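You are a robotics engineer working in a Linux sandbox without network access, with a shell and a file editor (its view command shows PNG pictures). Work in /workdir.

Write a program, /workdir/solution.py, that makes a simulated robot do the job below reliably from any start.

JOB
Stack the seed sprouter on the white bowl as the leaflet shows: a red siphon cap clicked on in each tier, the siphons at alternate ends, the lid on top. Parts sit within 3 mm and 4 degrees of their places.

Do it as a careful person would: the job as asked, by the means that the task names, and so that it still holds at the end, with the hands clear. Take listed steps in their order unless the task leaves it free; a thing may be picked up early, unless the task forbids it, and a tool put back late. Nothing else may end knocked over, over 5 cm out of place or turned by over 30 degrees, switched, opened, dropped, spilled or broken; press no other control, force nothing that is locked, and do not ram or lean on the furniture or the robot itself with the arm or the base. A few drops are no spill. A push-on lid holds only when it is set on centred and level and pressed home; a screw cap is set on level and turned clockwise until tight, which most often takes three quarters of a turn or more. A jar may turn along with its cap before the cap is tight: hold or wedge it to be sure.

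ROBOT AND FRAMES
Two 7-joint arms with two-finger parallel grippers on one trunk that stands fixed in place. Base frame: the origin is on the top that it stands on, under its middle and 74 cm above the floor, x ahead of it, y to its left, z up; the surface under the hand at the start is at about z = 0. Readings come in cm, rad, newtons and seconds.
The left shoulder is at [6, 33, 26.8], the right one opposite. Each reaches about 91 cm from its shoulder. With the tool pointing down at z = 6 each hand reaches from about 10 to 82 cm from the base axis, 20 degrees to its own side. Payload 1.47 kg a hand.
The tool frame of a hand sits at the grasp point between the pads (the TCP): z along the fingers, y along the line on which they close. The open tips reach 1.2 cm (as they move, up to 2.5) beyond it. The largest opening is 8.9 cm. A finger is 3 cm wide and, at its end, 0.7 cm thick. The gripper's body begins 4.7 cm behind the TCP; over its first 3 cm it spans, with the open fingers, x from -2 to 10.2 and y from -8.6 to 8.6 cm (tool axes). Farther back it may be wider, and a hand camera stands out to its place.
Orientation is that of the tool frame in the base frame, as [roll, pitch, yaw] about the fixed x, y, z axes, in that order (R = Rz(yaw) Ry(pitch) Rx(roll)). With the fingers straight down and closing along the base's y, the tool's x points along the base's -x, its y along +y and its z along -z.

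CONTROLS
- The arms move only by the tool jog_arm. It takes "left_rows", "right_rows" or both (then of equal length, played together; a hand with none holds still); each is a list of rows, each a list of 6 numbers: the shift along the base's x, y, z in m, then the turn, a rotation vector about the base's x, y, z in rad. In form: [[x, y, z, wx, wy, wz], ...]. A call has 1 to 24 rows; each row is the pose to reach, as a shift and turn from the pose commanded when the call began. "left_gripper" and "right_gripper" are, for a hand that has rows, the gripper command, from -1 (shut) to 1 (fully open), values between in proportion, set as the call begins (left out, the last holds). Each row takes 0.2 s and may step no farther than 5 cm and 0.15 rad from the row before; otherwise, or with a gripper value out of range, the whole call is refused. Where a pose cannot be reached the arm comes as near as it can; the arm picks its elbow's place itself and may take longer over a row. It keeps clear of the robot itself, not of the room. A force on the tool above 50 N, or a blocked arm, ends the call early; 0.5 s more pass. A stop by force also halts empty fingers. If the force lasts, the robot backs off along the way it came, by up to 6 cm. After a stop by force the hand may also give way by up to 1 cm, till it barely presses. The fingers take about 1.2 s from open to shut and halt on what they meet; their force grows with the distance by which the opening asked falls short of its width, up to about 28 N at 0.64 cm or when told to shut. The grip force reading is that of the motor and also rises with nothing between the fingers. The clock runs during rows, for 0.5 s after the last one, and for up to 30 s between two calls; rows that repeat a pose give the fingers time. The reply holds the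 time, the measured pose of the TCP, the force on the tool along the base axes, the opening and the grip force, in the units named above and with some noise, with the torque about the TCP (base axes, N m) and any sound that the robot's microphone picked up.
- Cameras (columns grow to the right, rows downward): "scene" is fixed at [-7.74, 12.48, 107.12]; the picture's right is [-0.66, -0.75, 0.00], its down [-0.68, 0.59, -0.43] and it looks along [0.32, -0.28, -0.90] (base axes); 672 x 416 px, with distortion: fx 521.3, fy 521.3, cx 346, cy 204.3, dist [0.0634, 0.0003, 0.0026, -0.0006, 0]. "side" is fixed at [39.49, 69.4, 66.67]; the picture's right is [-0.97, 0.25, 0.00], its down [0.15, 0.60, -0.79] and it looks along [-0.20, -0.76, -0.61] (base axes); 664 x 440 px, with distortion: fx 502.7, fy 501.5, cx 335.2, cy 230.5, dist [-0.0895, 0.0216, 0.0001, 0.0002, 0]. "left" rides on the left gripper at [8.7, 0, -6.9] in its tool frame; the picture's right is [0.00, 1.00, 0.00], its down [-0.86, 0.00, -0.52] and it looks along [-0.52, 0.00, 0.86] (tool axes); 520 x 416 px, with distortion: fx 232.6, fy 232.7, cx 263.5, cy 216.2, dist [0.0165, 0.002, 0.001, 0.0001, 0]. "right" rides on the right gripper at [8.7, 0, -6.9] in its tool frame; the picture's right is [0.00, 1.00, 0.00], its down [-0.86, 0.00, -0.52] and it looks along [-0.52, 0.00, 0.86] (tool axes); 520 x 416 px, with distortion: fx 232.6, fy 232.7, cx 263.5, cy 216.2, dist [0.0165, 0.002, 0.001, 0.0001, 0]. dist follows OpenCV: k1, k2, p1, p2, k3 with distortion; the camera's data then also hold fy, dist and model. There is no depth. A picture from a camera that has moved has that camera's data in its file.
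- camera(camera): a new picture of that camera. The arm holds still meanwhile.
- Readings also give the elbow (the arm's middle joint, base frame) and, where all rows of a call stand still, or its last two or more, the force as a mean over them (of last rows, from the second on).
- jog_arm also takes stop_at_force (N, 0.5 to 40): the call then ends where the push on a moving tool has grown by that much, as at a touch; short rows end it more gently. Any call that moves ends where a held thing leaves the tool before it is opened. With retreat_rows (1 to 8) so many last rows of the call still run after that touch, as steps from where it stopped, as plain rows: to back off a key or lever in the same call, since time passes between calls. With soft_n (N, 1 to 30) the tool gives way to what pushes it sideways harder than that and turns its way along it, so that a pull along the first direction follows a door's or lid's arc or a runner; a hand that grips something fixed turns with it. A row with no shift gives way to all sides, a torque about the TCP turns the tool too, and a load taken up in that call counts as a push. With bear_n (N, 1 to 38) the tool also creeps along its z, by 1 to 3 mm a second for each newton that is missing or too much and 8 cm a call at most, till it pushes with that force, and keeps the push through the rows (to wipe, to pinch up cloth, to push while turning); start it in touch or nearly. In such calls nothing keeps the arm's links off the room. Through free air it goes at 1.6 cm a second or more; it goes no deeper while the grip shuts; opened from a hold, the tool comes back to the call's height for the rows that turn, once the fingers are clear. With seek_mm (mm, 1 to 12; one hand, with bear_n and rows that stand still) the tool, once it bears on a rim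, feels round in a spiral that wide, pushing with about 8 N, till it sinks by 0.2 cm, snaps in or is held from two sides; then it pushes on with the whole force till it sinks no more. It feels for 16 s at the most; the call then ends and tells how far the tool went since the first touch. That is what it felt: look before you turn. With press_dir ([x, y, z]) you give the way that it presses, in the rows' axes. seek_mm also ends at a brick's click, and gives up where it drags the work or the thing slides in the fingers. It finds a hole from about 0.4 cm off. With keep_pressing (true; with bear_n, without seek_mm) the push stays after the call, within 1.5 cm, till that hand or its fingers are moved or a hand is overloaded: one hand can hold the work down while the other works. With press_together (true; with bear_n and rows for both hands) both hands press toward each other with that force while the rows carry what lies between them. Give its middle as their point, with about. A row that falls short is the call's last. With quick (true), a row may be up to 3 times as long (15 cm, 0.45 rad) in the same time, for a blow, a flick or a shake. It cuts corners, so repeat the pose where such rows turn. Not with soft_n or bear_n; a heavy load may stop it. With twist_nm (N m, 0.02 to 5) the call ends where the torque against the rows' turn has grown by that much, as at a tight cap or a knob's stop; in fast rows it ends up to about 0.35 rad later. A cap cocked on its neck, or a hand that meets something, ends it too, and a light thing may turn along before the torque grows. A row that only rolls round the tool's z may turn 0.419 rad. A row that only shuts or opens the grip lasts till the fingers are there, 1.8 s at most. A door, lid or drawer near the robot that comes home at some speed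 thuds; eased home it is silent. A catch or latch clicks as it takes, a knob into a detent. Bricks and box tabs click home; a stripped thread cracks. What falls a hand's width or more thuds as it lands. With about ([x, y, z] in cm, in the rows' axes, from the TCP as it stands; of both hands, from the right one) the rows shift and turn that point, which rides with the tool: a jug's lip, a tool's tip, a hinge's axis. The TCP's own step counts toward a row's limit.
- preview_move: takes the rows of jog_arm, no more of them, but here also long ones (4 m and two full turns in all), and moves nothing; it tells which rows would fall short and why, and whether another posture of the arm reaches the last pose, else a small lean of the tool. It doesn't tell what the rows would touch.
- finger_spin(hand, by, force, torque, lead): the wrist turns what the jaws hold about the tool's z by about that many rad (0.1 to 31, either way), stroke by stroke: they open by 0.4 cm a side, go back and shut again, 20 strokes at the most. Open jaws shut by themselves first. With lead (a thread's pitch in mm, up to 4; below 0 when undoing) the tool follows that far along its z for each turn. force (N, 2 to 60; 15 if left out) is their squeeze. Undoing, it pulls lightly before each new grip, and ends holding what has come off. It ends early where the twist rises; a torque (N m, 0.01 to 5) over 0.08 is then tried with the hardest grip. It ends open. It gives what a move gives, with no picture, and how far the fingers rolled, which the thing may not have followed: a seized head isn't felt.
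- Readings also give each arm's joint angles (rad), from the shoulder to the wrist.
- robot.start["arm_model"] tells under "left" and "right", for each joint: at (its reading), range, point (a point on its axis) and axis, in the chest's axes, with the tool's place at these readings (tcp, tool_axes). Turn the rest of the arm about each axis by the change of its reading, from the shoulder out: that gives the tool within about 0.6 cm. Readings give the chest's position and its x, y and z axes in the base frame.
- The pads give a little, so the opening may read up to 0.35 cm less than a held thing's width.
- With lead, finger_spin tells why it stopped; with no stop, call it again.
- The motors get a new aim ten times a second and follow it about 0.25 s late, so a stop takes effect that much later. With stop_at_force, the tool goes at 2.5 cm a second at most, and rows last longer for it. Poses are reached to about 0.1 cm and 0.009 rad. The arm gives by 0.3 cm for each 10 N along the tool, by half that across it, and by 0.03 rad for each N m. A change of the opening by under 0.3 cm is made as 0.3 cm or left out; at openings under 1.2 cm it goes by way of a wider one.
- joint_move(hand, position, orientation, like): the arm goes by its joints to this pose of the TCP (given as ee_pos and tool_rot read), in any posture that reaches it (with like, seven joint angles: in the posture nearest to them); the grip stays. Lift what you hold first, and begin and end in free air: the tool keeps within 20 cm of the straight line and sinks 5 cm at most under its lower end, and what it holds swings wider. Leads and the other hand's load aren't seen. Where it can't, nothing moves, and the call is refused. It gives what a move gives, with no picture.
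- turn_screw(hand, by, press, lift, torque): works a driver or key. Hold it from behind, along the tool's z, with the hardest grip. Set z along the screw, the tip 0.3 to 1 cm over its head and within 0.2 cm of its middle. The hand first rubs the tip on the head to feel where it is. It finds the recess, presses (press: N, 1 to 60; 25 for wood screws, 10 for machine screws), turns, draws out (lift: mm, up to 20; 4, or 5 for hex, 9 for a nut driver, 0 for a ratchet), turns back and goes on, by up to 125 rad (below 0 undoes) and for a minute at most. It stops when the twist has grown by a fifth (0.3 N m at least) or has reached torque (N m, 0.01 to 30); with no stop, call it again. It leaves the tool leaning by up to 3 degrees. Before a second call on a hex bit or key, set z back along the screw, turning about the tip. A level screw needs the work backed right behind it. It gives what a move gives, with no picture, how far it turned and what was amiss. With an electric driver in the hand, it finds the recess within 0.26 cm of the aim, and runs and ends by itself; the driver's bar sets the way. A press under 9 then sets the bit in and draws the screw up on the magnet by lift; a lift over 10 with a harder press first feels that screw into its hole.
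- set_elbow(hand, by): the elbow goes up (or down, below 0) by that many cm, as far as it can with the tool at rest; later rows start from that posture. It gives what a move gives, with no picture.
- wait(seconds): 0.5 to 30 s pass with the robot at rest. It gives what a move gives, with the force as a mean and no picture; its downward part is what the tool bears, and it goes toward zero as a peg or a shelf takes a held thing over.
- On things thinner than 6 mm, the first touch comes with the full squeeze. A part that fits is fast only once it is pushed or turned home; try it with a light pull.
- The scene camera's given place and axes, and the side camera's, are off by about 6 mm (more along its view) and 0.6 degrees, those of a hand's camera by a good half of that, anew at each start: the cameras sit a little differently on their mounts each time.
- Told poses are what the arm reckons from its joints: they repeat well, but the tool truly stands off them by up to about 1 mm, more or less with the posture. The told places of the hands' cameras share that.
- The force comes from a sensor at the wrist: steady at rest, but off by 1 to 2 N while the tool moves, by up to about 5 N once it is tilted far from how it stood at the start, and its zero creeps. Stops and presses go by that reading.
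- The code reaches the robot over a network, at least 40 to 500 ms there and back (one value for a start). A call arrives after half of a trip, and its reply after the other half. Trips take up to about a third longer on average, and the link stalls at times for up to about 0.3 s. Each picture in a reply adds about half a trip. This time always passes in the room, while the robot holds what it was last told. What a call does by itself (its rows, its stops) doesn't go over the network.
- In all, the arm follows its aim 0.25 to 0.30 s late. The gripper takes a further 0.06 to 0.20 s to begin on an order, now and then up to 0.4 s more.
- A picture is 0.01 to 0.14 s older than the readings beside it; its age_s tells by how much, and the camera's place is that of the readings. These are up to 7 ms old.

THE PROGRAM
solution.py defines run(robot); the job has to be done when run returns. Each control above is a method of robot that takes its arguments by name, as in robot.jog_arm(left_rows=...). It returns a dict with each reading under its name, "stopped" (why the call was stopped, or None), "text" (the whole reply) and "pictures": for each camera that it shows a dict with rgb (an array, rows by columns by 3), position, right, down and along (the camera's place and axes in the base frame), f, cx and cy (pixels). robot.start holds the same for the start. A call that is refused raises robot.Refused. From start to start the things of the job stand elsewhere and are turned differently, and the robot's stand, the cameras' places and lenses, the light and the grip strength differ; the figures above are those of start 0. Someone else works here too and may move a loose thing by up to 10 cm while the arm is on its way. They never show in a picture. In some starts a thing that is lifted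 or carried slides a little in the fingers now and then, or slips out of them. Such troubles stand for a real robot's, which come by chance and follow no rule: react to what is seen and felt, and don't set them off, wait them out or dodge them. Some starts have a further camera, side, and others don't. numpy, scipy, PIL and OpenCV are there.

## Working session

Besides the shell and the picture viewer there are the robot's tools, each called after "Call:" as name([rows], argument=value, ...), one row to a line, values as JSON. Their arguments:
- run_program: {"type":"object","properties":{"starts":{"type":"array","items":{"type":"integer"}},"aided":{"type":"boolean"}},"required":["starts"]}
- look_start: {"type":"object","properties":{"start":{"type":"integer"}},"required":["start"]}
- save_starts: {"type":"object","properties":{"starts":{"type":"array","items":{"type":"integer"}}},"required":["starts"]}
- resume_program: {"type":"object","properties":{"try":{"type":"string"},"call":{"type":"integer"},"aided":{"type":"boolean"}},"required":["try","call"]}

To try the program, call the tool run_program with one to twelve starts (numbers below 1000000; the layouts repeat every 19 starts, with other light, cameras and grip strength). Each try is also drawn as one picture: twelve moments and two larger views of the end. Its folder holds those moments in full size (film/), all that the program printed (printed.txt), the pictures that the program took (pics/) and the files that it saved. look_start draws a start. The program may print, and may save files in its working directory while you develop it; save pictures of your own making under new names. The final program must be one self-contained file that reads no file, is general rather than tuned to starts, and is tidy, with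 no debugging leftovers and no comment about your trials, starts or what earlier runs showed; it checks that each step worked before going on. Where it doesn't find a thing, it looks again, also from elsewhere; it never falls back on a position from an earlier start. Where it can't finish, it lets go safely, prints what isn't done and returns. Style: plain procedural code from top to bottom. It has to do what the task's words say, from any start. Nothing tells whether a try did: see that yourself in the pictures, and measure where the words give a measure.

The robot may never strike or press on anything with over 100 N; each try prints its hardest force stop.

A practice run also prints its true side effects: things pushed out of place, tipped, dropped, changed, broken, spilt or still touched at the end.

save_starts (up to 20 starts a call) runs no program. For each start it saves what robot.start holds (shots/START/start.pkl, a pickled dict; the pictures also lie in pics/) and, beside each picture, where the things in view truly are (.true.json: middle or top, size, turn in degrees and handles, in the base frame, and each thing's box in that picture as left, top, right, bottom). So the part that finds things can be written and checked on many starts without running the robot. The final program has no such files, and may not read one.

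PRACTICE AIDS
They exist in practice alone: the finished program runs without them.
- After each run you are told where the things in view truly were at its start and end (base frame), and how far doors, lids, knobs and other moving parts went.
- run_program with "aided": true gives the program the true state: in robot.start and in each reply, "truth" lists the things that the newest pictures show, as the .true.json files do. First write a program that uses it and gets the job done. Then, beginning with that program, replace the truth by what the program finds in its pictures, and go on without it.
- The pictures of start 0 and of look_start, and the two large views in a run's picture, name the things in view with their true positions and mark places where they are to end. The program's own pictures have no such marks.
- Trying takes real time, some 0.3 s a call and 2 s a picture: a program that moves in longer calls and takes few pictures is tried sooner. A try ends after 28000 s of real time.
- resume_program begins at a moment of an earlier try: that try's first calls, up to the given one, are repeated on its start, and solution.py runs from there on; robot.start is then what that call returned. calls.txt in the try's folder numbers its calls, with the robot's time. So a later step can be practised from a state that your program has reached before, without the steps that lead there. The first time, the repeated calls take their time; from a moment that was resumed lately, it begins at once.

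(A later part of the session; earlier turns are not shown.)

View /workdir/v/p.png

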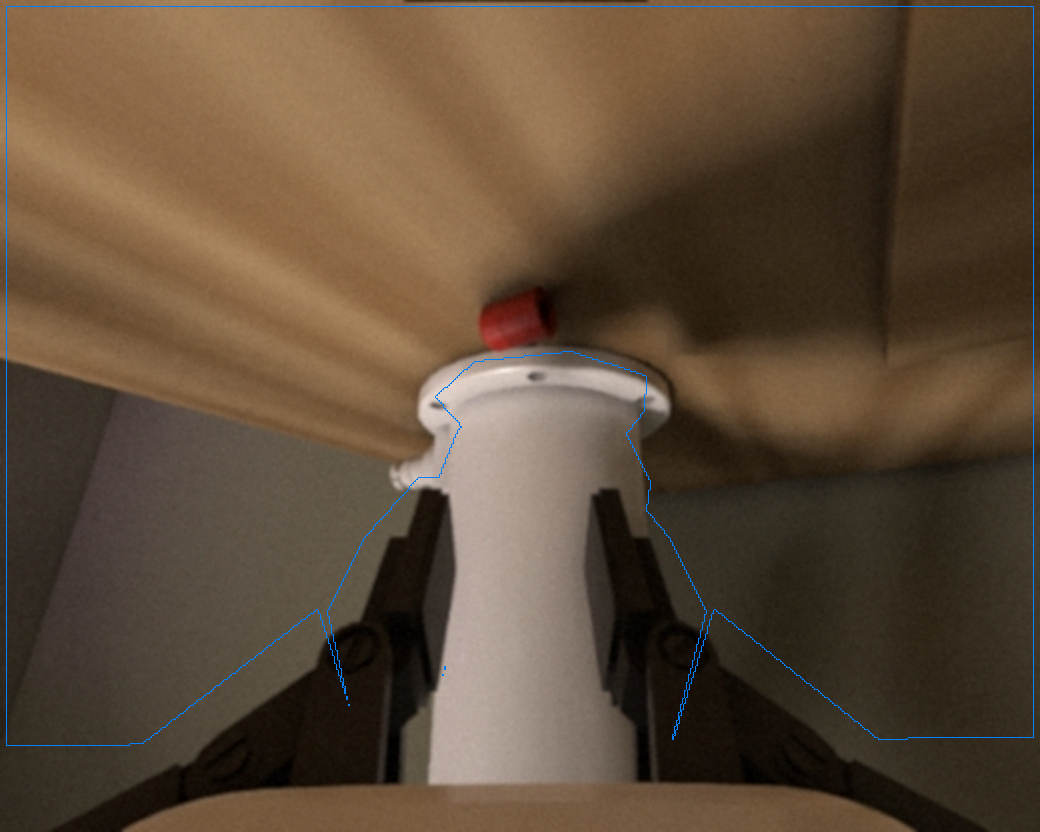

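```bash
cd /workdir; cat src/b_motion.py
```

```text
# ---------------------------------------------------------------- kinematics

def forward(hand, q):
    """For many sets of joint angles: TCP, tool axes, and each link's origin and axes."""
    q = np.atleast_2d(q)
    R = np.tile(np.eye(3), (len(q), 1, 1))
    p = np.tile(SHOULDER[hand], (len(q), 1))
    origins, frames = [], []
    for i in range(7):
        p = p + R @ LINKS[i]
        angle = q[:, i:i + 1] * (1.0 if i % 2 else MIRROR[hand])
        c, s = np.cos(angle), np.sin(angle)
        x, y, z = R[:, :, 0], R[:, :, 1], R[:, :, 2]
        R = np.stack([c * x - s * z, y, s * x + c * z] if i % 2 else [c * x + s * y, c * y - s * x, z], -1)
        origins.append(p)
        frames.append(R)
    return p + 15.0 * R[:, :, 2], R * [-1, -1, 1], np.stack(origins, 1), np.stack(frames, 1)


def inverse(hand, p, R, q, rounds):
    """Joint angles near q that reach the poses p, R, and which of them do."""
    q = np.array(q, float)
    miss = np.ones(len(q))
    for _ in range(rounds):
        todo = np.flatnonzero(miss > 5e-4)
        if not len(todo):
            break
        tcp, tool, origins, frames = forward(hand, q[todo])
        axes = np.where((np.arange(7) % 2 == 1)[:, None], frames[..., 1], MIRROR[hand] * frames[..., 2])
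        error = np.hstack([(p[todo] - tcp) / 25, Rotation.from_matrix(R[todo] @ tool.transpose(0, 2, 1)).as_rotvec()])
        J = np.concatenate([np.cross(axes, tcp[:, None] - origins) / 25, axes], 2)
        step = (J @ np.linalg.solve(J.transpose(0, 2, 1) @ J + 1e-3 * np.eye(6), error[..., None]))[..., 0]
        q[todo] += step * np.minimum(1, 0.5 / (np.abs(step).max(1, keepdims=True) + 1e-9))
        miss[todo] = np.abs(error).max(1)
    return q, miss < 2e-3


def first_guesses(hand, p, R):
    """Postures to begin the search from: the elbow up or to a side."""
    w = p - 24.7 * R[:, :, 2] - SHOULDER[hand]
    heading = np.arctan2(w[:, 1], w[:, 0])
    pitch = np.arctan2(R[:, 0, 2] * np.cos(heading) + R[:, 1, 2] * np.sin(heading), R[:, 2, 2]) % (2 * np.pi)
    guesses = []
    for swivel, roll in ((0, 0), (0.6, 0), (-0.6, 0), (0.7, 1.2), (-0.7, -1.2)):
        out = np.maximum(np.hypot(w[:, 0], w[:, 1]) - 7 * np.cos(roll), 5)
        d = np.clip(np.hypot(out, w[:, 2]), 16, 63)
        q2 = 1.394 - np.arctan2(w[:, 2], out) - np.arccos((29.77 ** 2 + d * d - 35.12 ** 2) / (2 * 29.77 * d))
        q4 = 3.542 - np.arccos((29.77 ** 2 + 35.12 ** 2 - d * d) / (2 * 29.77 * 35.12))
        zero = np.zeros(len(p))
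        q = np.stack([MIRROR[hand] * heading - swivel, q2, zero + swivel, q4, zero + roll, pitch - q2 - q4, zero], 1)
        rest = forward(hand, q)[1].transpose(0, 2, 1) @ R
        q[:, 6] = MIRROR[hand] * np.arctan2(rest[:, 1, 0] - rest[:, 0, 1], rest[:, 0, 0] + rest[:, 1, 1])
        guesses.append(q)
    return np.stack(guesses, 1)


# ---------------------------------------------------------------- keeping clear

def hand_balls(gap):
    """Balls that fill a hand, in the tool frame: place, radius, and the room that each is to keep."""
    tip = tip_reach(gap)
    balls = [(0, 0, -16.5, 4.4, 0.8), (9.3, 0, -8.3, 2.0, 0.5), (6, 0, -10.7, 1.2, 0.5)]
    for s in (-1, 1):
        balls += [(0, 2 * s, -8, 3.3, 0.6), (0, 1.3 * s, -12, 3.7, 0.6), (1.5, 3.6 * s, -6, 1.6, 0.5),
                  (-1.2, 3.6 * s, -6, 1.6, 0.5), (-4.5, 0.8 * s, -9.4, 1.9, 0.4),
                  (0, s * (4 + 0.37 * gap), -4.9, 1.4, 0.4), (0, s * (gap / 2 + 1.3), tip - 4.4, 1.3, 0.3)]
        balls += [(x, s * (gap / 2 + 0.35), tip - 0.35, 0.36, 0.1) for x in (-1.15, -0.4, 0.4, 1.15)]
        balls += [(x, s * (gap / 2 + 0.65), tip - z, 0.66, 0.1) for x in (-0.9, 0, 0.9) for z in (1.7, 2.9)]
    return np.array(balls)


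def outline(inset=0.0, per_side=0):
    """Points round the rounded rectangle of bowl, tiers and lid."""
    points = []
    for k, (sx, sy) in enumerate(((1, 1), (-1, 1), (-1, -1), (1, -1))):
        angles = (k + np.linspace(0, 1, 7)) * np.pi / 2
        arc = (CORNER - inset) * np.stack([np.cos(angles), np.sin(angles)], 1)
        points.append(arc + [sx * (HALF_LENGTH - CORNER), sy * (HALF_WIDTH - CORNER)])
    for k in range(4):
        points[k] = np.vstack([points[k], np.linspace(points[k][-1], points[(k + 1) % 4][0], per_side + 2)[1:-1]])
    return np.vstack(points)


def load_balls(load):
    """Balls round a held thing, whose pose is given in the tool frame."""
    if load["kind"] == "cap":
        return np.array([[*load["p"], 1.0, 0.0]])
    ring = outline(0.5, 4)[::2]
    heights = {-0.5, 0.5 - DEPTH[load["kind"]]}
    points = np.vstack([np.c_[ring, np.full(len(ring), z)] for z in heights]) @ load["R"].T + load["p"]
    return np.c_[points, np.full(len(points), 0.5), np.full(len(points), 0.3)]


def robot_balls(hand, q, gap, load=None):
    """Centres of the balls of an arm, its hand and its load; their radii, room and link numbers."""
    tcp, tool, origins, frames = forward(hand, q)
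    links = ARM_BALLS[:, 0].astype(int)
    local = ARM_BALLS[:, 1:4] * [1, MIRROR[hand], 1]
    arm = origins[:, links] + np.einsum("nkij,kj->nki", frames[:, links], local)
    end = hand_balls(gap) if load is None else np.vstack([hand_balls(gap), load_balls(load)])
    centres = np.concatenate([arm, tcp[:, None] + end[:, :3] @ tool.transpose(0, 2, 1)], 1)
    return (centres, np.r_[ARM_BALLS[:, 4], end[:, 3]], np.r_[np.full(len(links), 1.0), end[:, 4]],
            np.r_[links, np.full(len(end), 7)])


def prism_distance(across, z, bottom, top):
    along = np.maximum(z - top, bottom - z)
    return np.hypot(np.maximum(across, 0), np.maximum(along, 0)) + np.minimum(np.maximum(across, along), 0)


def across_outline(points):
    """Signed distance from the rounded rectangle, as seen from above."""
    a, b = np.abs(points[..., 0]) - HALF_LENGTH + CORNER, np.abs(points[..., 1]) - HALF_WIDTH + CORNER
    return np.hypot(np.maximum(a, 0), np.maximum(b, 0)) + np.minimum(np.maximum(a, b), 0) - CORNER


def distance_to(item, points):
    """Signed distance of points from a thing."""
    v = (points - item["p"]) @ item["R"]
    x, y, z = v[..., 0], v[..., 1], v[..., 2]
    if item["kind"] == "cap":
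        return prism_distance(np.hypot(x, y) - CAP_RADIUS, z, -CAP_HALF, CAP_HALF)
    if item["kind"] == "leaflet":
        ramp = (z * LEAFLET_SLOPE - x * LEAFLET_HEIGHT) / np.hypot(LEAFLET_SLOPE, LEAFLET_HEIGHT)
        margin = np.clip(0.2 + z / 7, 0.2, 1.5)
        return np.maximum(np.maximum(ramp, z - LEAFLET_HEIGHT), np.abs(y) - LEAFLET_HALF) - margin
    across = across_outline(v)
    if item["kind"] == "lid":
        knob = prism_distance(np.hypot(x, y) - KNOB_RADIUS, z, 0, KNOB_HEIGHT)
        return np.minimum(prism_distance(across, z, -DEPTH["lid"], 0), knob)
    if item["kind"] == "stack":
        return prism_distance(across, z, -item["p"][2], 0)
    bottom = -DEPTH[item["kind"]]
    walls = prism_distance(np.abs(across + WALL / 2) - WALL / 2, z, bottom, 0)
    return np.minimum(walls, prism_distance(across, z, bottom, bottom + 0.6))


def stack_parts():
    """The bowl and what has been stacked on it."""
    bowl = state["bowl"]
    if bowl is None:
        return []
    return [bowl] + [tier_seat(level) for level in range(state["level"])]


def solid_stack():
    """The stack as one block, which a travelling hand stays out of."""
    return [{**top, "kind": "stack"} for top in stack_parts()[-1:]]


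def tier_seat(level):
    """Where the tier of this level belongs: the siphons lie at alternate ends."""
    bowl = state["bowl"]
    return thing("tier", bowl["p"] + UP * TIER_RISE * (level + 1), bowl["R"] @ turn("z", 180 * level))


def obstacles(spare=()):
    items = stack_parts() + state["tiers"] + state["caps"] + [state["lid"], state["leaflet"]]
    return [item for item in items if item is not None and not any(item is s for s in spare)]


def ball_gaps(centres, radii, balls):
    gaps = cdist(centres.reshape(-1, 3), balls[:, :3]) - balls[:, 3]
    return gaps.min(1).reshape(centres.shape[:2]) - radii


def clearances(hand, q, gap, load, items, floor, partner=PARKED):
    """For each posture, the room to spare toward each thing in turn; below 0 it comes too near."""
    centres, radii, room, links = robot_balls(hand, q, gap, load)
    moving = links >= 1
    C, r = centres[:, moving], radii[moving] + room[moving]
    ground = np.maximum(np.where(room[moving] > 0.35, BOARD, -1.0), floor)
    front = state["front"] - C[..., 0]
    shelf = np.maximum(front - SHELF_DEPTH, 0.9 * (SHELF_HEIGHT - C[..., 2]) + 0.4 * (front - SHELF_DEPTH))
    spaces = [space - r for space in (C[..., 2] - ground, C[..., 1] - state["side"], front, shelf)]
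    spaces += [distance_to(item, C) - r for item in items]
    rest, rest_radii = robot_balls(other(hand), partner, WIDE)[:2]
    spaces += [ball_gaps(C, radii[moving] + SELF_ROOM, balls) for balls in (POST_BALLS, np.c_[rest[0], rest_radii])]
    for top in SHOULDER.values():
        v = centres[:, links == 7] - top
        spaces.append(np.maximum(np.hypot(v[..., 0], v[..., 1]) - FOOT_ROOM, v[..., 2]) - radii[links == 7])
    for near, far, margin in ((links <= 1, links >= 4, SELF_ROOM), ((links == 2) | (links == 3), links >= 5, 0.5),
                              (links == 4, links == 7, 0.5)):
        gaps = np.linalg.norm(centres[:, near, None] - centres[:, None, far], axis=3)
        spaces.append((gaps - radii[near, None] - radii[far]).min(2) - margin)
    return np.stack([space.min(1) for space in spaces], 1)


def best_postures(hand, routes, gap, load, spare, floor):
    """Routes are lists of tool poses that lie a short straight move apart.

    Gives the cost of each route (inf: not to be done) and the posture at its last pose.
    """
    places = np.array([[p for p, _ in route] for route in routes])
    axes = np.array([[R for _, R in route] for route in routes])
    q = first_guesses(hand, places[:, 0], axes[:, 0])
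    owner = np.repeat(np.arange(len(routes)), q.shape[1])
    q = q.reshape(-1, 7)
    cost = np.zeros(len(q))
    for k in range(places.shape[1]):
        q, good = inverse(hand, places[owner, k], axes[owner, k], q, 12 if k else 25)
        if k == 0:
            q = np.where(np.arange(7) % 2 == 0, (q + np.pi) % (2 * np.pi) - np.pi, q)
        good &= ((q > JOINT_MIN + JOINT_SPARE) & (q < JOINT_MAX - JOINT_SPARE)).all(1)
        good &= np.linalg.norm((forward(hand, q)[2][:, 5] - SHOULDER[hand])[:, :2], axis=1) > 9
        q, owner, cost = q[good], owner[good], cost[good]
        if not len(q):
            break
        room = clearances(hand, q, gap, load, obstacles(spare), floor).min(1)
        awkward = (np.maximum(np.abs(q) - [1.6, 9, 0, 2.9, 0, 9, 2.3], 0) @ [4, 0, 0.6, 3, 0.4, 0, 1]
                   + np.maximum([0, 0, 0, 0.9, 0, 0.35, 0] - np.abs(q), 0) @ [0, 0, 0, 4, 0, 3, 0])
        cost += (awkward + 1.5 * np.maximum(1 - room, 0)) / places.shape[1]
        q, owner, cost = q[room > 0], owner[room > 0], cost[room > 0]
    cost += (0.15 if state["load"][hand] is None else 0.5) * np.abs(q - joints(hand)).max(1, initial=0)
    for posture in state["unreached"][hand]:
        cost += 3.0 * (np.abs(q - posture).max(1, initial=0) < 0.25)
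    costs, postures = np.full(len(routes), np.inf), np.zeros((len(routes), 7))
    for i in np.argsort(-cost):
        costs[owner[i]], postures[owner[i]] = cost[i], q[i]
    return costs, postures


def choose(hand, options, gap, load=None, spare=(), floor=-0.5):
    """The cheapest of these options (each has a cost and a route) that the hand can do, with its posture, or None."""
    options = sorted(options, key=lambda option: option["cost"])
    best = None
    for k in range(0, len(options), 24):
        batch = options[k:k + 24]
        if best and batch[0]["cost"] + 0.4 > best["cost"]:
            break
        costs, postures = best_postures(hand, [option["route"] for option in batch], gap, load, spare, floor)
        for option, cost, posture in zip(batch, costs + [option["cost"] for option in batch], postures):
            if cost < (best["cost"] if best else np.inf):
                best = {**option, "cost": cost, "hand": hand, "posture": posture}
    return best


def cheapest(plans):
    return min((plan for plan in plans if plan), key=lambda plan: plan["cost"], default=None)


def lowest(p, R, gap, load=None):
    """The height of the lowest point of a hand and its load."""
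    balls = hand_balls(gap) if load is None else np.vstack([hand_balls(gap), load_balls(load)])
    return (p[2] + balls[:, :3] @ R[2] - balls[:, 3] - balls[:, 4]).min()


def travel_height(load):
    return LOW_HEIGHT if load is not None and load["kind"] == "cap" else SAFE_HEIGHT


def hover_over(p, R, gap, load, height=SAFE_HEIGHT):
    """The pose straight over this one from which the hand may travel."""
    return p + UP * max(3.0, height + 0.8 - lowest(p, R, gap, load)), R


def line_between(a, b):
    return np.linspace(a, b, int(np.abs(b - a)[:6].max() / 0.06 + np.abs(b - a)[6] / 0.15) + 3)


def simple_paths(hand, start, goal):
    """Paths to try first: straight, round a corner (some joints move first, or last), or with the hand higher."""
    paths = [[goal]]
    for first in ([1], [1, 3, 5], [0, 2, 4, 6], [0, 2, 3, 4, 5, 6]):
        via = np.where(np.isin(np.arange(7), first), goal, start)
        if forward(hand, via)[1][0, 2, 2] < -0.75:
            paths.append([via, goal])
    tcp, tool = forward(hand, np.array([start, goal]))[:2]
    for rise in (4, 8, 14):
        (a, b), good = inverse(hand, tcp + UP * rise, tool, np.array([start, goal]), 20)
        if good.all() and (np.array([a, b]) > JOINT_MIN).all() and (np.array([a, b]) < JOINT_MAX).all():
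            paths += [[a, goal], [b, goal], [a, b, goal]]
    return paths


def arched_paths(hand, start, goal):
    """Paths on which the tool goes in a flat arch, over or round what is in its way."""
    tcp = forward(hand, np.array([start, goal]))[0]
    bulges = np.array([(x, 0, z) for x in (0, -7, -14, 7) for z in (1.5, 4, 7, 11, 16)])
    paths = []
    for count in (1, 2, 3, 5):
        share = np.arange(1, count + 1)[:, None] / (count + 1)
        line = np.tile(start + share * (goal - start), (len(bulges), 1))
        places = tcp[0] + share * (tcp[1] - tcp[0]) + bulges[:, None] * np.minimum(1.5 * np.sin(np.pi * share), 1)
        vias, good = inverse(hand, places.reshape(-1, 3), forward(hand, line)[1], line, 20)
        good &= ((vias > JOINT_MIN + JOINT_SPARE) & (vias < JOINT_MAX - JOINT_SPARE)).all(1)
        paths += [[*path, goal] for path in vias.reshape(-1, count, 7)[good.reshape(-1, count).all(1)]]
    return paths


def loftiness(hand, postures):
    """How high and how long a path carries a thing."""
    return sum((forward(hand, np.linspace(a, b, 7))[0][:, 2] ** 2).mean() * (1 + np.abs(b - a).max())
               for a, b in zip(postures, postures[1:]))


def find_path(hand, goal, gap, load):
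    """Postures to pass through on the way to goal, or None.  A load is carried by a short, low way."""
    start = joints(hand)
    scene = (gap, load, obstacles() + solid_stack(), travel_height(load), joints(other(hand)))
    least = np.minimum(clearances(hand, np.array([start, goal]), *scene).min(0) - 0.05, 0)

    def free(a, b):
        line = line_between(a, b)
        line = np.linspace(a, b, 2 * len(line) - 1)
        ends = np.minimum(np.arange(len(line)), np.arange(len(line))[::-1])
        return (clearances(hand, line, *scene) > least + np.minimum(0.05 * ends, 0.4)[:, None]).all()

    paths = simple_paths(hand, start, goal)
    if load is not None:
        paths = sorted(paths + arched_paths(hand, start, goal), key=lambda path: loftiness(hand, [start] + path))
    for path in paths:
        if all(free(a, b) for a, b in zip([start] + path, path)):
            return path
    # Else grow random branches from both ends till they meet.
    tool = forward(hand, np.array([start, goal]))[1]
    random = np.random.default_rng(1)
    trees = [[[start]], [[goal]]]
    for k in range(400):
        grow, meet = trees[k % 2], trees[1 - k % 2]
        base = grow[random.integers(len(grow))]
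        via = base[-1] + random.uniform(0, 0.6) * (meet[0][0] - base[-1]) + random.normal(0, 0.35, 7)
        via = np.clip(via, JOINT_MIN + JOINT_SPARE, JOINT_MAX - JOINT_SPARE)
        _, axes, origins, _ = forward(hand, via)
        if origins[0, :, 2].max() < 78 and axes[0, 2, 2] < max(-0.75, *tool[:, 2, 2]) and free(base[-1], via):
            grow.append(base + [via])
            near = min(meet, key=lambda branch: np.abs(branch[-1] - via).sum() + len(branch))
            if free(via, near[-1]):
                path = grow[-1] + near[::-1]
                return (path[::-1] if k % 2 else path)[1:]
    return None


# ---------------------------------------------------------------- moving

def call(control, **arguments):
    """Use a control; keep its readings and what was heard."""
    reply = getattr(state["robot"], control)(**arguments)
    state["read"].update(reply)
    state["heard"] += str(reply.get("heard", ""))
    return reply


def joints(hand):
    return np.array(state["read"][hand + "_joint angles"], float)


def opening(hand):
    return state["read"][hand + "_finger_gap"]


def force(hand):
    return np.array(state["read"][hand + "_contact_force"], float)


def pose(hand):
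    read = state["read"]
    return np.array(read[hand + "_ee_pos"], float), Rotation.from_euler("xyz", read[hand + "_tool_rot"]).as_matrix()


def set_gap(hand, gap):
    command = float(np.clip(2 * gap / WIDE - 1, -1, 1))
    for _ in range(2):
        if gap == 0 or abs(opening(hand) - gap) > 0.3:
            call("jog_arm", **{hand + "_rows": [[0.0] * 6], hand + "_gripper": command})
        if gap == 0 and state["read"][hand + "_grasp_force"] > 10:
            break


def jog(hand, p, R=None, pace=2.5, **options):
    """A straight move to a pose, at pace cm a row; tells why it stopped, if it did."""
    p0, R0 = pose(hand)
    shift = (p - p0) / 100
    rotation = np.zeros(3) if R is None else Rotation.from_matrix(R @ R0.T).as_rotvec()
    count = int(np.clip(np.ceil(max(np.linalg.norm(p - p0) / pace, np.linalg.norm(rotation) / 0.1)), 1, 24))
    rows = [(np.r_[shift, rotation] * (k + 1) / count).tolist() for k in range(count)]
    return call("jog_arm", **{hand + "_rows": rows}, **options)["stopped"]


def elbow(hand, q):
    return forward(hand, q)[2][0, 3]


def settle(hand, p, R):
    """Go to a near pose as exactly as the arm can; give up if it swings its elbow to get there."""
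    expected = elbow(hand, inverse(hand, p[None], R[None], joints(hand)[None], 20)[0])
    for _ in range(3):
        now, axes = pose(hand)
        if np.linalg.norm(now - p) < 0.04 and angle_between(axes, R) < 0.3:
            break
        if jog(hand, p, R, pace=1.5) or np.linalg.norm(elbow(hand, joints(hand)) - expected) > 1.2:
            log("   UNSETTLED", hand, elbow(hand, joints(hand)) - expected)
            return False
    return np.linalg.norm(pose(hand)[0] - p) < 0.3


def lower(hand, p, R, touch=3.5):
    """Go down to a pose, the last of it slowly, and stop at a touch; gives how far short the hand stays."""
    stopped = None
    if pose(hand)[0][2] - p[2] > 1.7:
        stopped = jog(hand, p + UP * 1.2, R, pace=0.35, stop_at_force=touch + 1)
    if not stopped:
        stopped = jog(hand, p, R, pace=0.12, stop_at_force=touch)
    log("   lowered", pose(hand)[0] - p, force(hand), bool(stopped))
    return pose(hand)[0][2] - p[2]


def rise(hand, by, pace=1.5):
    return jog(hand, pose(hand)[0] + UP * by, pace=pace)


def come_clear(hand):
    """Go straight up till the hand and its load are clear of all things."""
    for _ in range(8):
        gap, load = opening(hand), state["load"][hand]
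        missing = travel_height(load) + 0.2 - lowest(*pose(hand), gap, load)
        centres, radii, _, links = robot_balls(hand, joints(hand), gap, load)
        if missing < 0 and all((distance_to(block, centres) - radii)[0, links == 7].min() > 0.7 for block in solid_stack()):
            break
        rise(hand, max(missing + 0.6, 2.0), pace=1.2)


def joint_line(hand, line):
    """Go along a line of postures.  In a long move the arm may swing its elbow, so those by the wall are kept short."""
    tcp, tool = forward(hand, line)[:2]
    centres, radii = robot_balls(hand, line, WIDE)[:2]
    straight = np.linalg.norm(tcp - np.linspace(tcp[0], tcp[-1], len(tcp)), axis=1).max() < 10
    straight &= min(tcp[0, 2], tcp[-1, 2]) - tcp[:, 2].min() < 3
    short = len(line) <= 8
    if short or (straight and (centres[..., 1] - radii).min() > state["side"] + 6):
        try:
            return not call("joint_move", hand=hand, position=tcp[-1].tolist(), like=line[-1].tolist(),
                            orientation=Rotation.from_matrix(tool[-1]).as_euler("xyz").tolist())["stopped"]
        except state["robot"].Refused:
            log("REFUSED", hand, joints(hand), line[-1])
            if short:
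                return not jog(hand, tcp[-1], tool[-1], pace=1.5) and np.linalg.norm(pose(hand)[0] - tcp[-1]) < 0.6
    half = len(line) // 2
    return joint_line(hand, line[:half + 1]) and joint_line(hand, line[half:])


def go_to(hand, goal):
    """Take the hand, and what it holds, to a posture through free air."""
    if np.abs(joints(hand) - goal).max() < 0.03:
        return True
    come_clear(hand)
    path = find_path(hand, goal, opening(hand), state["load"][hand])
    log("NO PATH", hand, joints(hand), goal) if path is None else None
    done = path is not None and all(joint_line(hand, line_between(joints(hand), q)) for q in path)
    log("OFF POSTURE", hand, goal, joints(hand)) if done and np.abs(joints(hand) - goal).max() > 0.3 else None
    return done


def travel(plan):
    """Park the other arm and go to a plan's posture."""
    idle = other(plan["hand"])
    if np.abs(joints(idle) - PARKED).max() > 0.2 and not (go_to(idle, LOOKOUT) and go_to(idle, PARKED)):
        return False
    if go_to(plan["hand"], plan["posture"]):
        return True
    state["unreached"][plan["hand"]].append(plan["posture"])
    return False
```

```bash
cd /workdir; cat src/e_handle.py src/g_run.py
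```

```text
# ---------------------------------------------------------------- taking and putting down

def holding(hand):
    load = state["load"][hand]
    return load is not None and HELD_GAP[load["kind"]][0] < opening(hand) < HELD_GAP[load["kind"]][1]


def tool_for(item, load):
    """The tool pose at which a thing that sits so in the hand has this pose."""
    R = item["R"] @ load["R"].T
    return item["p"] - R @ load["p"], R


def grip(item, p, R, gap, cost=0.0):
    """The option of taking a thing, and nothing with it, at this tool pose; one that is like a failed grip costs more."""
    between = ground_grid(-1.4, 1.5, -gap / 2, gap / 2, 0.2, tip_reach(gap) - 0.2) @ R.T + p
    if any(distance_to(near, between).min() < 0 for near in obstacles([item]) if np.linalg.norm(near["p"] - p) < 13):
        cost = np.inf
    for place, axes, blocked_at in state["failed"]:
        if np.linalg.norm(place - item["p"]) < 2.0:
            alike = abs(axes[:, 1] @ R[:, 1]) > 0.9
            if blocked_at is None:
                cost += alike * (1.0 + 1.5 * (angle_between(axes, R) < 15))
            elif lowest(p, R, gap) < blocked_at + 0.05:
                cost += 3.0 + 3.0 * alike
    load = in_tool(p, R, item)
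    return {"cost": cost, "load": load, "gap": gap, "route": [(p, R), hover_over(p, R, gap, load)]}


def forget(item):
    state["tiers"] = [tier for tier in state["tiers"] if tier is not item]
    state["caps"] = [cap for cap in state["caps"] if cap is not item]
    state["lid"] = None if state["lid"] is item else state["lid"]


def squared(load):
    """How a thing sits in the hand once the pads have drawn it to their middle and turned it flat to them."""
    R = load["R"]
    if load["kind"] == "tier":
        k = np.abs(R[1, :2]).argmax()
        normal = R[:, k] * np.sign(R[1, k])
        touched, twist = -np.sign(load["p"][1]) * normal * ([HALF_LENGTH, HALF_WIDTH][k] - WALL / 2), np.cross(normal, [0, 1, 0])
    else:
        touched = R[:, 2] * (load["kind"] == "lid")
        twist = np.cross(R[:, 2], unit(R[:, 2] * ([0, 1, 0] if abs(R[1, 2]) > 0.7 else [1, 0, 1])))
    rotation = Rotation.from_rotvec(twist).as_matrix()
    return thing(load["kind"], (load["p"] + touched) * [1, 0, 1] - rotation @ touched, rotation @ R)


def firmness(middle, axis):
    """How well the pads cover a cap with this middle and axis in the tool frame, from 0 to 1."""
    points = middle[..., None, :] + np.linspace(-CAP_HALF, CAP_HALF, 23)[:, None] * axis
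    by_ends = 0.5 * (abs(axis[1]) > 0.7)
    depth = np.minimum(PAD_HALF - np.abs(points[..., 0]), tip_reach(2 * CAP_RADIUS) + by_ends - points[..., 2])
    return np.clip(depth / 0.4, 0, 1).mean(-1)


def take(item, plan):
    """From the pose over a thing: go down, shut the fingers on it and lift it."""
    hand = plan["hand"]
    p, R = tool_for(item, plan["load"])
    short = lower(hand, p, R) if settle(hand, np.r_[p[:2], pose(hand)[0][2]], R) else 9.0
    now = in_tool(*pose(hand), item)
    blocked = short > 0.3 and not (item["kind"] == "cap" and short < 1.2 and firmness(now["p"], now["R"][:, 2]) > 0.14)
    blocked_at = lowest(*pose(hand), opening(hand)) if blocked else None
    if short > 0.08:
        rise(hand, 0.1)
    if not blocked:
        set_gap(hand, 0)
        state["load"][hand] = squared(in_tool(*pose(hand), item))
        log("   shut", opening(hand), force(hand), state["load"][hand]["p"])
    if holding(hand):
        forget(item)
        state["taken"] = item
        rise(hand, 1.0, pace=0.3)
        come_clear(hand)
    else:
        state["failed"].append((item["p"], R, blocked_at))
    return holding(hand)


def clicked():
    return "snap" in state["heard"] or "click" in state["heard"]


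def press(hand, newtons):
    """Press down harder and harder, easing off any side load, till a click is heard or this force is reached."""
    zero, way = force(hand), [np.zeros(3)]
    for _ in range(16):
        push = force(hand) - zero
        if clicked() or push[2] > newtons - 1:
            break
        shift = np.r_[np.clip(0.02 * push[:2], -0.15, 0.15), -np.clip(0.03 * (newtons - push[2]), 0.06, 0.2)]
        if call("jog_arm", **{hand + "_rows": [np.r_[shift / 100, 0, 0, 0].tolist()] * 2})["stopped"]:
            return
        way.append(way[-1] + shift)
        log("   press", pose(hand)[0], force(hand), state["heard"])
    call("jog_arm", **{hand + "_rows": [np.r_[(step - way[-1]) / 100, 0, 0, 0].tolist() for step in way[::-1]]})


def let_go(hand):
    """Open the fingers a little and draw them straight up."""
    state["load"][hand] = None
    set_gap(hand, max(opening(hand) + 1.0, OPEN_GAP["tier"]))
    rise(hand, 3.5, pace=1.0)


def free_places(kind, spare=()):
    """The places where tiers or the lid once stood, and where there is room for such a thing now."""
    points = corners(kind) * [1, 1, 0] * (2.5 if kind == "cap" else 1) + UP
    return [place for place in state["places"] if (kind != "cap" or place["kind"] == "tier")
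            and all(distance_to(item, placed(place, points)).min() > 0.2 for item in obstacles(spare))]


def put_back(hand):
    """Set down what a hand still holds, as it stood before, on a free place."""
    load = state["load"][hand]
    if holding(hand):
        come_clear(hand)
        options = []
        for place in free_places(load["kind"]):
            for yaw in range(0, 360, 30 if load["kind"] == "cap" else 180):
                if load["kind"] == "cap":
                    R = turn("z", yaw) @ state["taken"]["R"]
                    goal = thing("cap", place["p"] + UP * cap_height(R[2, 2]), R)
                else:
                    goal = thing(load["kind"], place["p"] + UP * DEPTH[load["kind"]], place["R"] @ turn("z", yaw))
                p, R = tool_for(goal, load)
                options.append({"cost": np.linalg.norm(p - pose(hand)[0]) / 30,
                                "route": [(p, R), hover_over(p, R, opening(hand), load)]})
        plan = choose(hand, options, opening(hand), load)
        if plan:
            travel(plan)
        for _ in range(8):
            p, R = pose(hand)
            if not holding(hand) or jog(hand, p - UP * 4, pace=0.2, stop_at_force=3.5):
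                break
    if load is not None:
        let_go(hand)


def check_load(hand, view):
    """See how the held thing sits in the fingers now; it may have slid.

    Of a cap, one picture cannot tell which way it slid, so one that did counts as not held well.
    """
    item, frame = held(hand), pose(hand)
    kind = item["kind"]
    doubt = np.array(SLIDE[kind])
    view = hide({**view, "free": view["near"]}, [state["leaflet"]] * (kind == "lid"))
    seen = fit([view], item, doubt, (6, 3, 2, 2), kind == "cap", frame)
    if kind == "cap":
        log("   cap in hand", in_tool(*frame, seen)["p"] - state["load"][hand]["p"], "found", seen["found"], off_truth(item))
        return seen["found"] > 0.5 and np.linalg.norm(seen["p"] - item["p"]) < 0.3
    if seen["found"] < 0.85:
        slides = [np.array([x, 0, z, 0, pitch, 0]) for x in np.arange(-1.6, 1.7, 0.2) for z in np.arange(-0.6, 1.7, 0.3)
                  for pitch in np.arange(-0.21, 0.22, 0.035)]
        again = fit([view], moved(item, best_change(view, item, slides, frame, False), frame), doubt, frame=frame)
        seen = again if again["found"] > seen["found"] + 0.05 else seen
    log("   in hand", in_tool(*frame, seen)["p"], "shift", in_tool(*frame, seen)["p"] - state["load"][hand]["p"], "turn", np.degrees(Rotation.from_matrix(frame[1].T @ seen["R"] @ item["R"].T @ frame[1]).as_rotvec()), "found", seen["found"], seen["spread"], off_truth(seen))
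    if well_seen(seen):
        state["load"][hand] = in_tool(*frame, seen)
    return well_seen(seen)


def look_pose(R, load):
    """Where, with these tool axes, the camera sees the stack's rim past what the hand holds."""
    top = stack_top()
    ahead, aside = unit(R[:, 0] * [1, 1, 0]), unit(R[:, 1] * [1, 1, 0])
    length, width = np.abs(np.array([ahead, aside]) @ top["R"][:, :2]) @ [HALF_LENGTH, HALF_WIDTH]
    offset = {"tier": (length - 1.5) * ahead + (width - 1.5) * np.sign(load["p"][1]) * aside + UP * 15,
              "cap": (length - 1.5) * ahead + UP * 15, "lid": 2.0 * ahead + UP * 21}[load["kind"]]
    return top["p"] + offset - R @ CAMERA_PLACE, R


def seats(kind):
    """The ways in which the next thing of this kind may sit on the stack."""
    top = stack_top()
    if kind == "tier":
        return [tier_seat(state["level"])]
    if kind == "lid":
        return [thing("lid", top["p"] + UP * LID_PLATE, top["R"] @ turn("z", yaw)) for yaw in (0, 180)]
    return [thing("cap", placed(top, SPIGOT + UP * CAP_HALF), top["R"] @ turn("z", yaw)) for yaw in range(0, 360, 15)]


def seat_options(load):
    """Routes from a seat on the stack up to the pose for looking at it, for a thing that sits so in the hand."""
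    options = []
    for way, seat in enumerate(seats(load["kind"])):
        p, R = tool_for(seat, load)
        askew = abs(R[:, 1] @ stack_top()["R"][:, 0]) if load["kind"] == "cap" else 0.0
        if askew < 0.3:
            options.append({"cost": 4 * askew, "way": way, "route": [(p, R), (p + UP * 4, R), look_pose(R, load)]})
    return options


def bring_to_stack(hand):
    """Carry the held thing to just over its seat, measuring both on the way; gives the seat, or None."""
    load = state["load"][hand]
    for _ in range(3):
        plan = choose(hand, seat_options(load), opening(hand))
        before = stack_top()["p"]
        if not (plan and travel(plan) and holding(hand) and find_stack(hide(take_picture(hand), [held(hand)]))):
            return None
        if np.linalg.norm(stack_top()["p"] - before) < 1.5:
            break
    seat = seats(load["kind"])[plan["way"]]
    for _ in range(3):
        p, R = tool_for(seat, state["load"][hand])
        over = p + UP * (4.2 if load["kind"] == "cap" else 2.6)
        if jog(hand, np.r_[p[:2], max(pose(hand)[0][2] - 2, over[2])], R, pace=1.2) or not settle(hand, over, R):
            return None
        if not (holding(hand) and check_load(hand, take_picture(hand))):
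            return None
        if np.linalg.norm(tool_for(seat, state["load"][hand])[0] - p) < 0.3:
            return seat
    return None


# ---------------------------------------------------------------- tiers and lid

def tray_grips(item):
    """Ways to hold the lid by its knob, or to pinch a tier's wall; the tool leans only where it has to.

    Best is a long side, 2 cm behind its middle: then the camera looks down inside the front wall and sees a clean rim.
    """
    if item["kind"] == "lid":
        tip, leans = tip_reach(2 * KNOB_RADIUS), (0, 20, -20, 35, -35)
        spots = [(min(abs(swing) / 10, 6), UP * 0.35, yaw + swing) for yaw in (90, -90) for swing in (0, 15, -15, 45, -45, 90)]
    else:
        tip, leans = tip_reach(WALL), (0, 25, -25)
        spots = [(cost, [-ahead * way, side * (HALF_WIDTH - WALL / 2), -2.0], 90 - 90 * way)
                 for ahead, cost in ((2, 0), (4, 1.5), (0, 2), (-2, 2), (-4, 3)) for side in (1, -1) for way in (1, -1)]
        spots += [(3.5, [WALL / 2 - HALF_LENGTH, 0, -2.0], yaw) for yaw in (90, -90)]
    options = []
    for lean in leans:
        for cost, spot, yaw in spots:
            R = tool_axes(yaw, lean)
            p = spot + UP * PAD_HALF * abs(R[2, 0]) - tip * R[:, 2]
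            options.append(grip(item, placed(item, p), item["R"] @ R, OPEN_GAP[item["kind"]], cost + abs(lean) / 4))
    return options


def tray_plan(item, hand):
    """The best grip with which this hand can take a tier or the lid; with one that cannot seat it, it is only moved."""
    options = tray_grips(item)
    onward = [(k, seat["route"]) for k, option in enumerate(options) for seat in seat_options(option["load"])]
    costs = best_postures(hand, [route for _, route in onward], 1.0, None, [item], -0.5)[0]
    for k, option in enumerate(options):
        option["cost"] += busy_penalty(hand) + min([DETOUR] + [cost for (owner, _), cost in zip(onward, costs) if owner == k])
    return choose(hand, options, OPEN_GAP[item["kind"]], spare=[item])


def take_tray(item):
    """Pick up a tier or the lid, unless it has been moved since it was inspected; gives the hand that holds it."""
    for _ in range(3):
        plan = cheapest(tray_plan(item, hand) for hand in HANDS) if inspect_tray(item) else None
        log("  grip", plan and (plan["hand"], plan["cost"], plan["load"]["p"], plan["posture"]))
        if plan is None or not travel(plan):
            break
        set_gap(plan["hand"], plan["gap"])
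        before = dict(item)
        shift = measure_tray(take_picture(plan["hand"]), item)
        if shift is not None and shift < 0.5 and angle_between(item["R"], before["R"]) < 4:
            item.update(before)
            if tilt_of(item["R"]) < 2 and item["p"][2] < BOARD + DEPTH[item["kind"]] + 0.5 and plan["cost"] < DETOUR:
                state["places"].append({**item, "p": item["p"] - UP * DEPTH[item["kind"]]})
            return plan["hand"] if take(item, plan) else None
    return None


def nest(hand):
    """Lower the held tier or lid till its foot is inside the rim below, and let go of it.

    Each foot has a little play, which is used to draw the stack plumb over the bowl.
    """
    for nudge in NUDGES:
        seat = bring_to_stack(hand)
        if seat is None:
            return False
        p, R = tool_for(seat, state["load"][hand])
        aim_at = p + [*nudge, 0]
        settle(hand, aim_at + UP * 1.3, R)
        short = lower(hand, aim_at - UP * 0.4, R) - 0.4 if holding(hand) else 0.0
        log("  nest", short, state["read"][hand + "_ft_torque"])
        if not holding(hand):
            return False
        if -0.3 < short < 0.33:
            settle(hand, p + [*0.8 * (state["plumb"] - seat["p"][:2]), short], R)
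            log("  pull", state["plumb"] - seat["p"][:2], pose(hand)[0] - p, force(hand))
            let_go(hand)
            return True
        rise(hand, 3.0)
    return False


def on_stack(kind, view):
    """The tier or lid that lies on the stack, if one does, and whether it is seated there."""
    seat = seats(kind)[0]
    seen = fit([view], seat, (1, 1, 0.5, 0.05, 0.05, 0.1), rim_only=True)
    if not well_seen(seen, 0.8):
        rough = find_trays([view], kind, seat["p"][2], box_round(seat, 7), 1)[0]
        again = fit([view], same_way(rough, seat), (2, 2, 1.5, 0.2, 0.2, 0.2), (20, 12, 6, 3, 2, 2))
        seen = again if again["found"] > seen["found"] + 0.05 else seen
    off = in_tool(seat["p"], seat["R"], seen)
    log("  on stack", kind, off["p"], "yaw", yaw_of(off["R"]), "tilt", tilt_of(seen["R"]), "found", seen["found"], seen["spread"], off_truth(seen))
    if not well_seen(seen) or off["p"][2] < -2.0:
        return None, False
    seated = abs(off["p"][2]) < 0.25 and tilt_of(seen["R"]) < 1.6 and np.linalg.norm(off["p"][:2]) < 1.0
    return seen, seated and (kind == "lid" or spigot_votes(view, seen) > -1)


def check_top(kind, attempt, hand):
    """Look whether the next tier, or the lid, sits on the stack as it should; one that does not is noted as loose."""
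    view = look_down(seats(kind)[0]["p"], 18, [hand]) or look_down(seats(kind)[0]["p"], 18)
    seen, seated = on_stack(kind, view) if view else (None, False)
    if seated and kind == "lid":
        log("  lid off plumb", seen["p"][:2] - state["plumb"])
        seated = np.linalg.norm(seen["p"][:2] - state["plumb"]) < 0.22 + 0.05 * attempt
    state["astray"] = None if seated else seen
    if view and seen is None:
        find_stack(view)
    if seated and kind == "tier":
        state["level"] += 1
        note_stack(seen)
    return seated


def stack_tier(attempt):
    """Stack the next tier; the one nearest to the caps goes first, which makes room for handling them."""
    caps = np.mean([cap["p"] for cap in state["caps"]] or [np.zeros(3)], axis=0)
    tiers = sorted(state["tiers"], key=lambda tier: np.linalg.norm(tier["p"] - caps))
    hand = take_tray(state["astray"] or tiers[attempt // 2 % len(tiers)]) if tiers else None
    return hand is not None and nest(hand) and check_top("tier", attempt, hand)


def close_lid(attempt):
    hand = take_tray(state["lid"]) if state["lid"] else None
    return hand is not None and nest(hand) and check_top("lid", attempt, hand)
# ---------------------------------------------------------------- the job

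def look_again(kind, attempt):
    """After a failed step: put down what is held and find everything anew; tells whether the step is done after all."""
    for hand in HANDS:
        put_back(hand)
    if kind == "cap":
        check_cap()
    elif kind is not None and check_top(kind, attempt, max(HANDS, key=busy_penalty)):
        return True
    if attempt % 4 == 3 or not survey():
        survey(thorough=True)
    if state["astray"] is not None:
        astray = state["astray"]
        for item in obstacles():
            if item["kind"] == kind and np.linalg.norm((item["p"] - astray["p"])[:2]) < (2 if kind == "cap" else 7):
                forget(item)
        if kind == "lid":
            state["lid"] = astray
        else:
            state[kind + "s"].append(astray)
    return False


def persist(step, kind, tries):
    """Try a step till it is seen to have worked."""
    for attempt in range(tries):
        log("STEP", step.__name__, attempt, "level", state["level"])
        try:
            if step(attempt) or look_again(kind, attempt):
                state["astray"] = None
                return True
        except state["robot"].Refused as refusal:
            print("A call was refused:", refusal)
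    return False


def get_ready(attempt):
    """Find the parts, learn how the hand cameras sit, and see which way round the bowl stands."""
    if attempt == 0 and not survey():
        return False
    for hand in HANDS:
        if state["bowl"] is None or not (state["mount"][hand].any() or calibrate(hand)):
            return False
    log("dot", state["dot"])
    if state["dot"] < 0:
        state["bowl"]["R"] = state["bowl"]["R"] @ turn("z", 180)
    return True


def run(robot):
    state.update(robot=robot, read=dict(robot.start), wood={}, mount={hand: np.zeros(6) for hand in HANDS},
                 load={hand: None for hand in HANDS}, bowl=None, leaflet=None, lid=None, tiers=[], caps=[],
                 level=0, clicked=0, capped=False, plumb=None, dot=0.0, heard="", astray=None, taken=None, places=[], failed=[],
                 unreached={hand: [] for hand in HANDS})
    # Till the walls are seen, the arms go no farther out than they stand at the start.
    centres, radii = robot_balls("right", joints("right"), WIDE)[:2]
    state.update(front=62.0, side=min(-47.0, (centres[0, :, 1] - radii).min() - 0.5))
    steps = [("finding the parts", get_ready, None, 5)]
    for number in (1, 2, 3):
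        steps += [(f"tier {number}", stack_tier, "tier", 8), (f"the cap of tier {number}", fit_siphon, "cap", 12)]
    steps.append(("the lid", close_lid, "lid", 8))
    while steps and persist(*steps[0][1:]):
        steps.pop(0)
    try:
        for hand in sorted(HANDS, key=busy_penalty):
            put_back(hand)
            go_to(hand, LOOKOUT)
    except robot.Refused as refusal:
        print("A call was refused:", refusal)
    print("Not done: " + ", ".join(step[0] for step in steps) + "." if steps else "The sprouter is stacked.")
```

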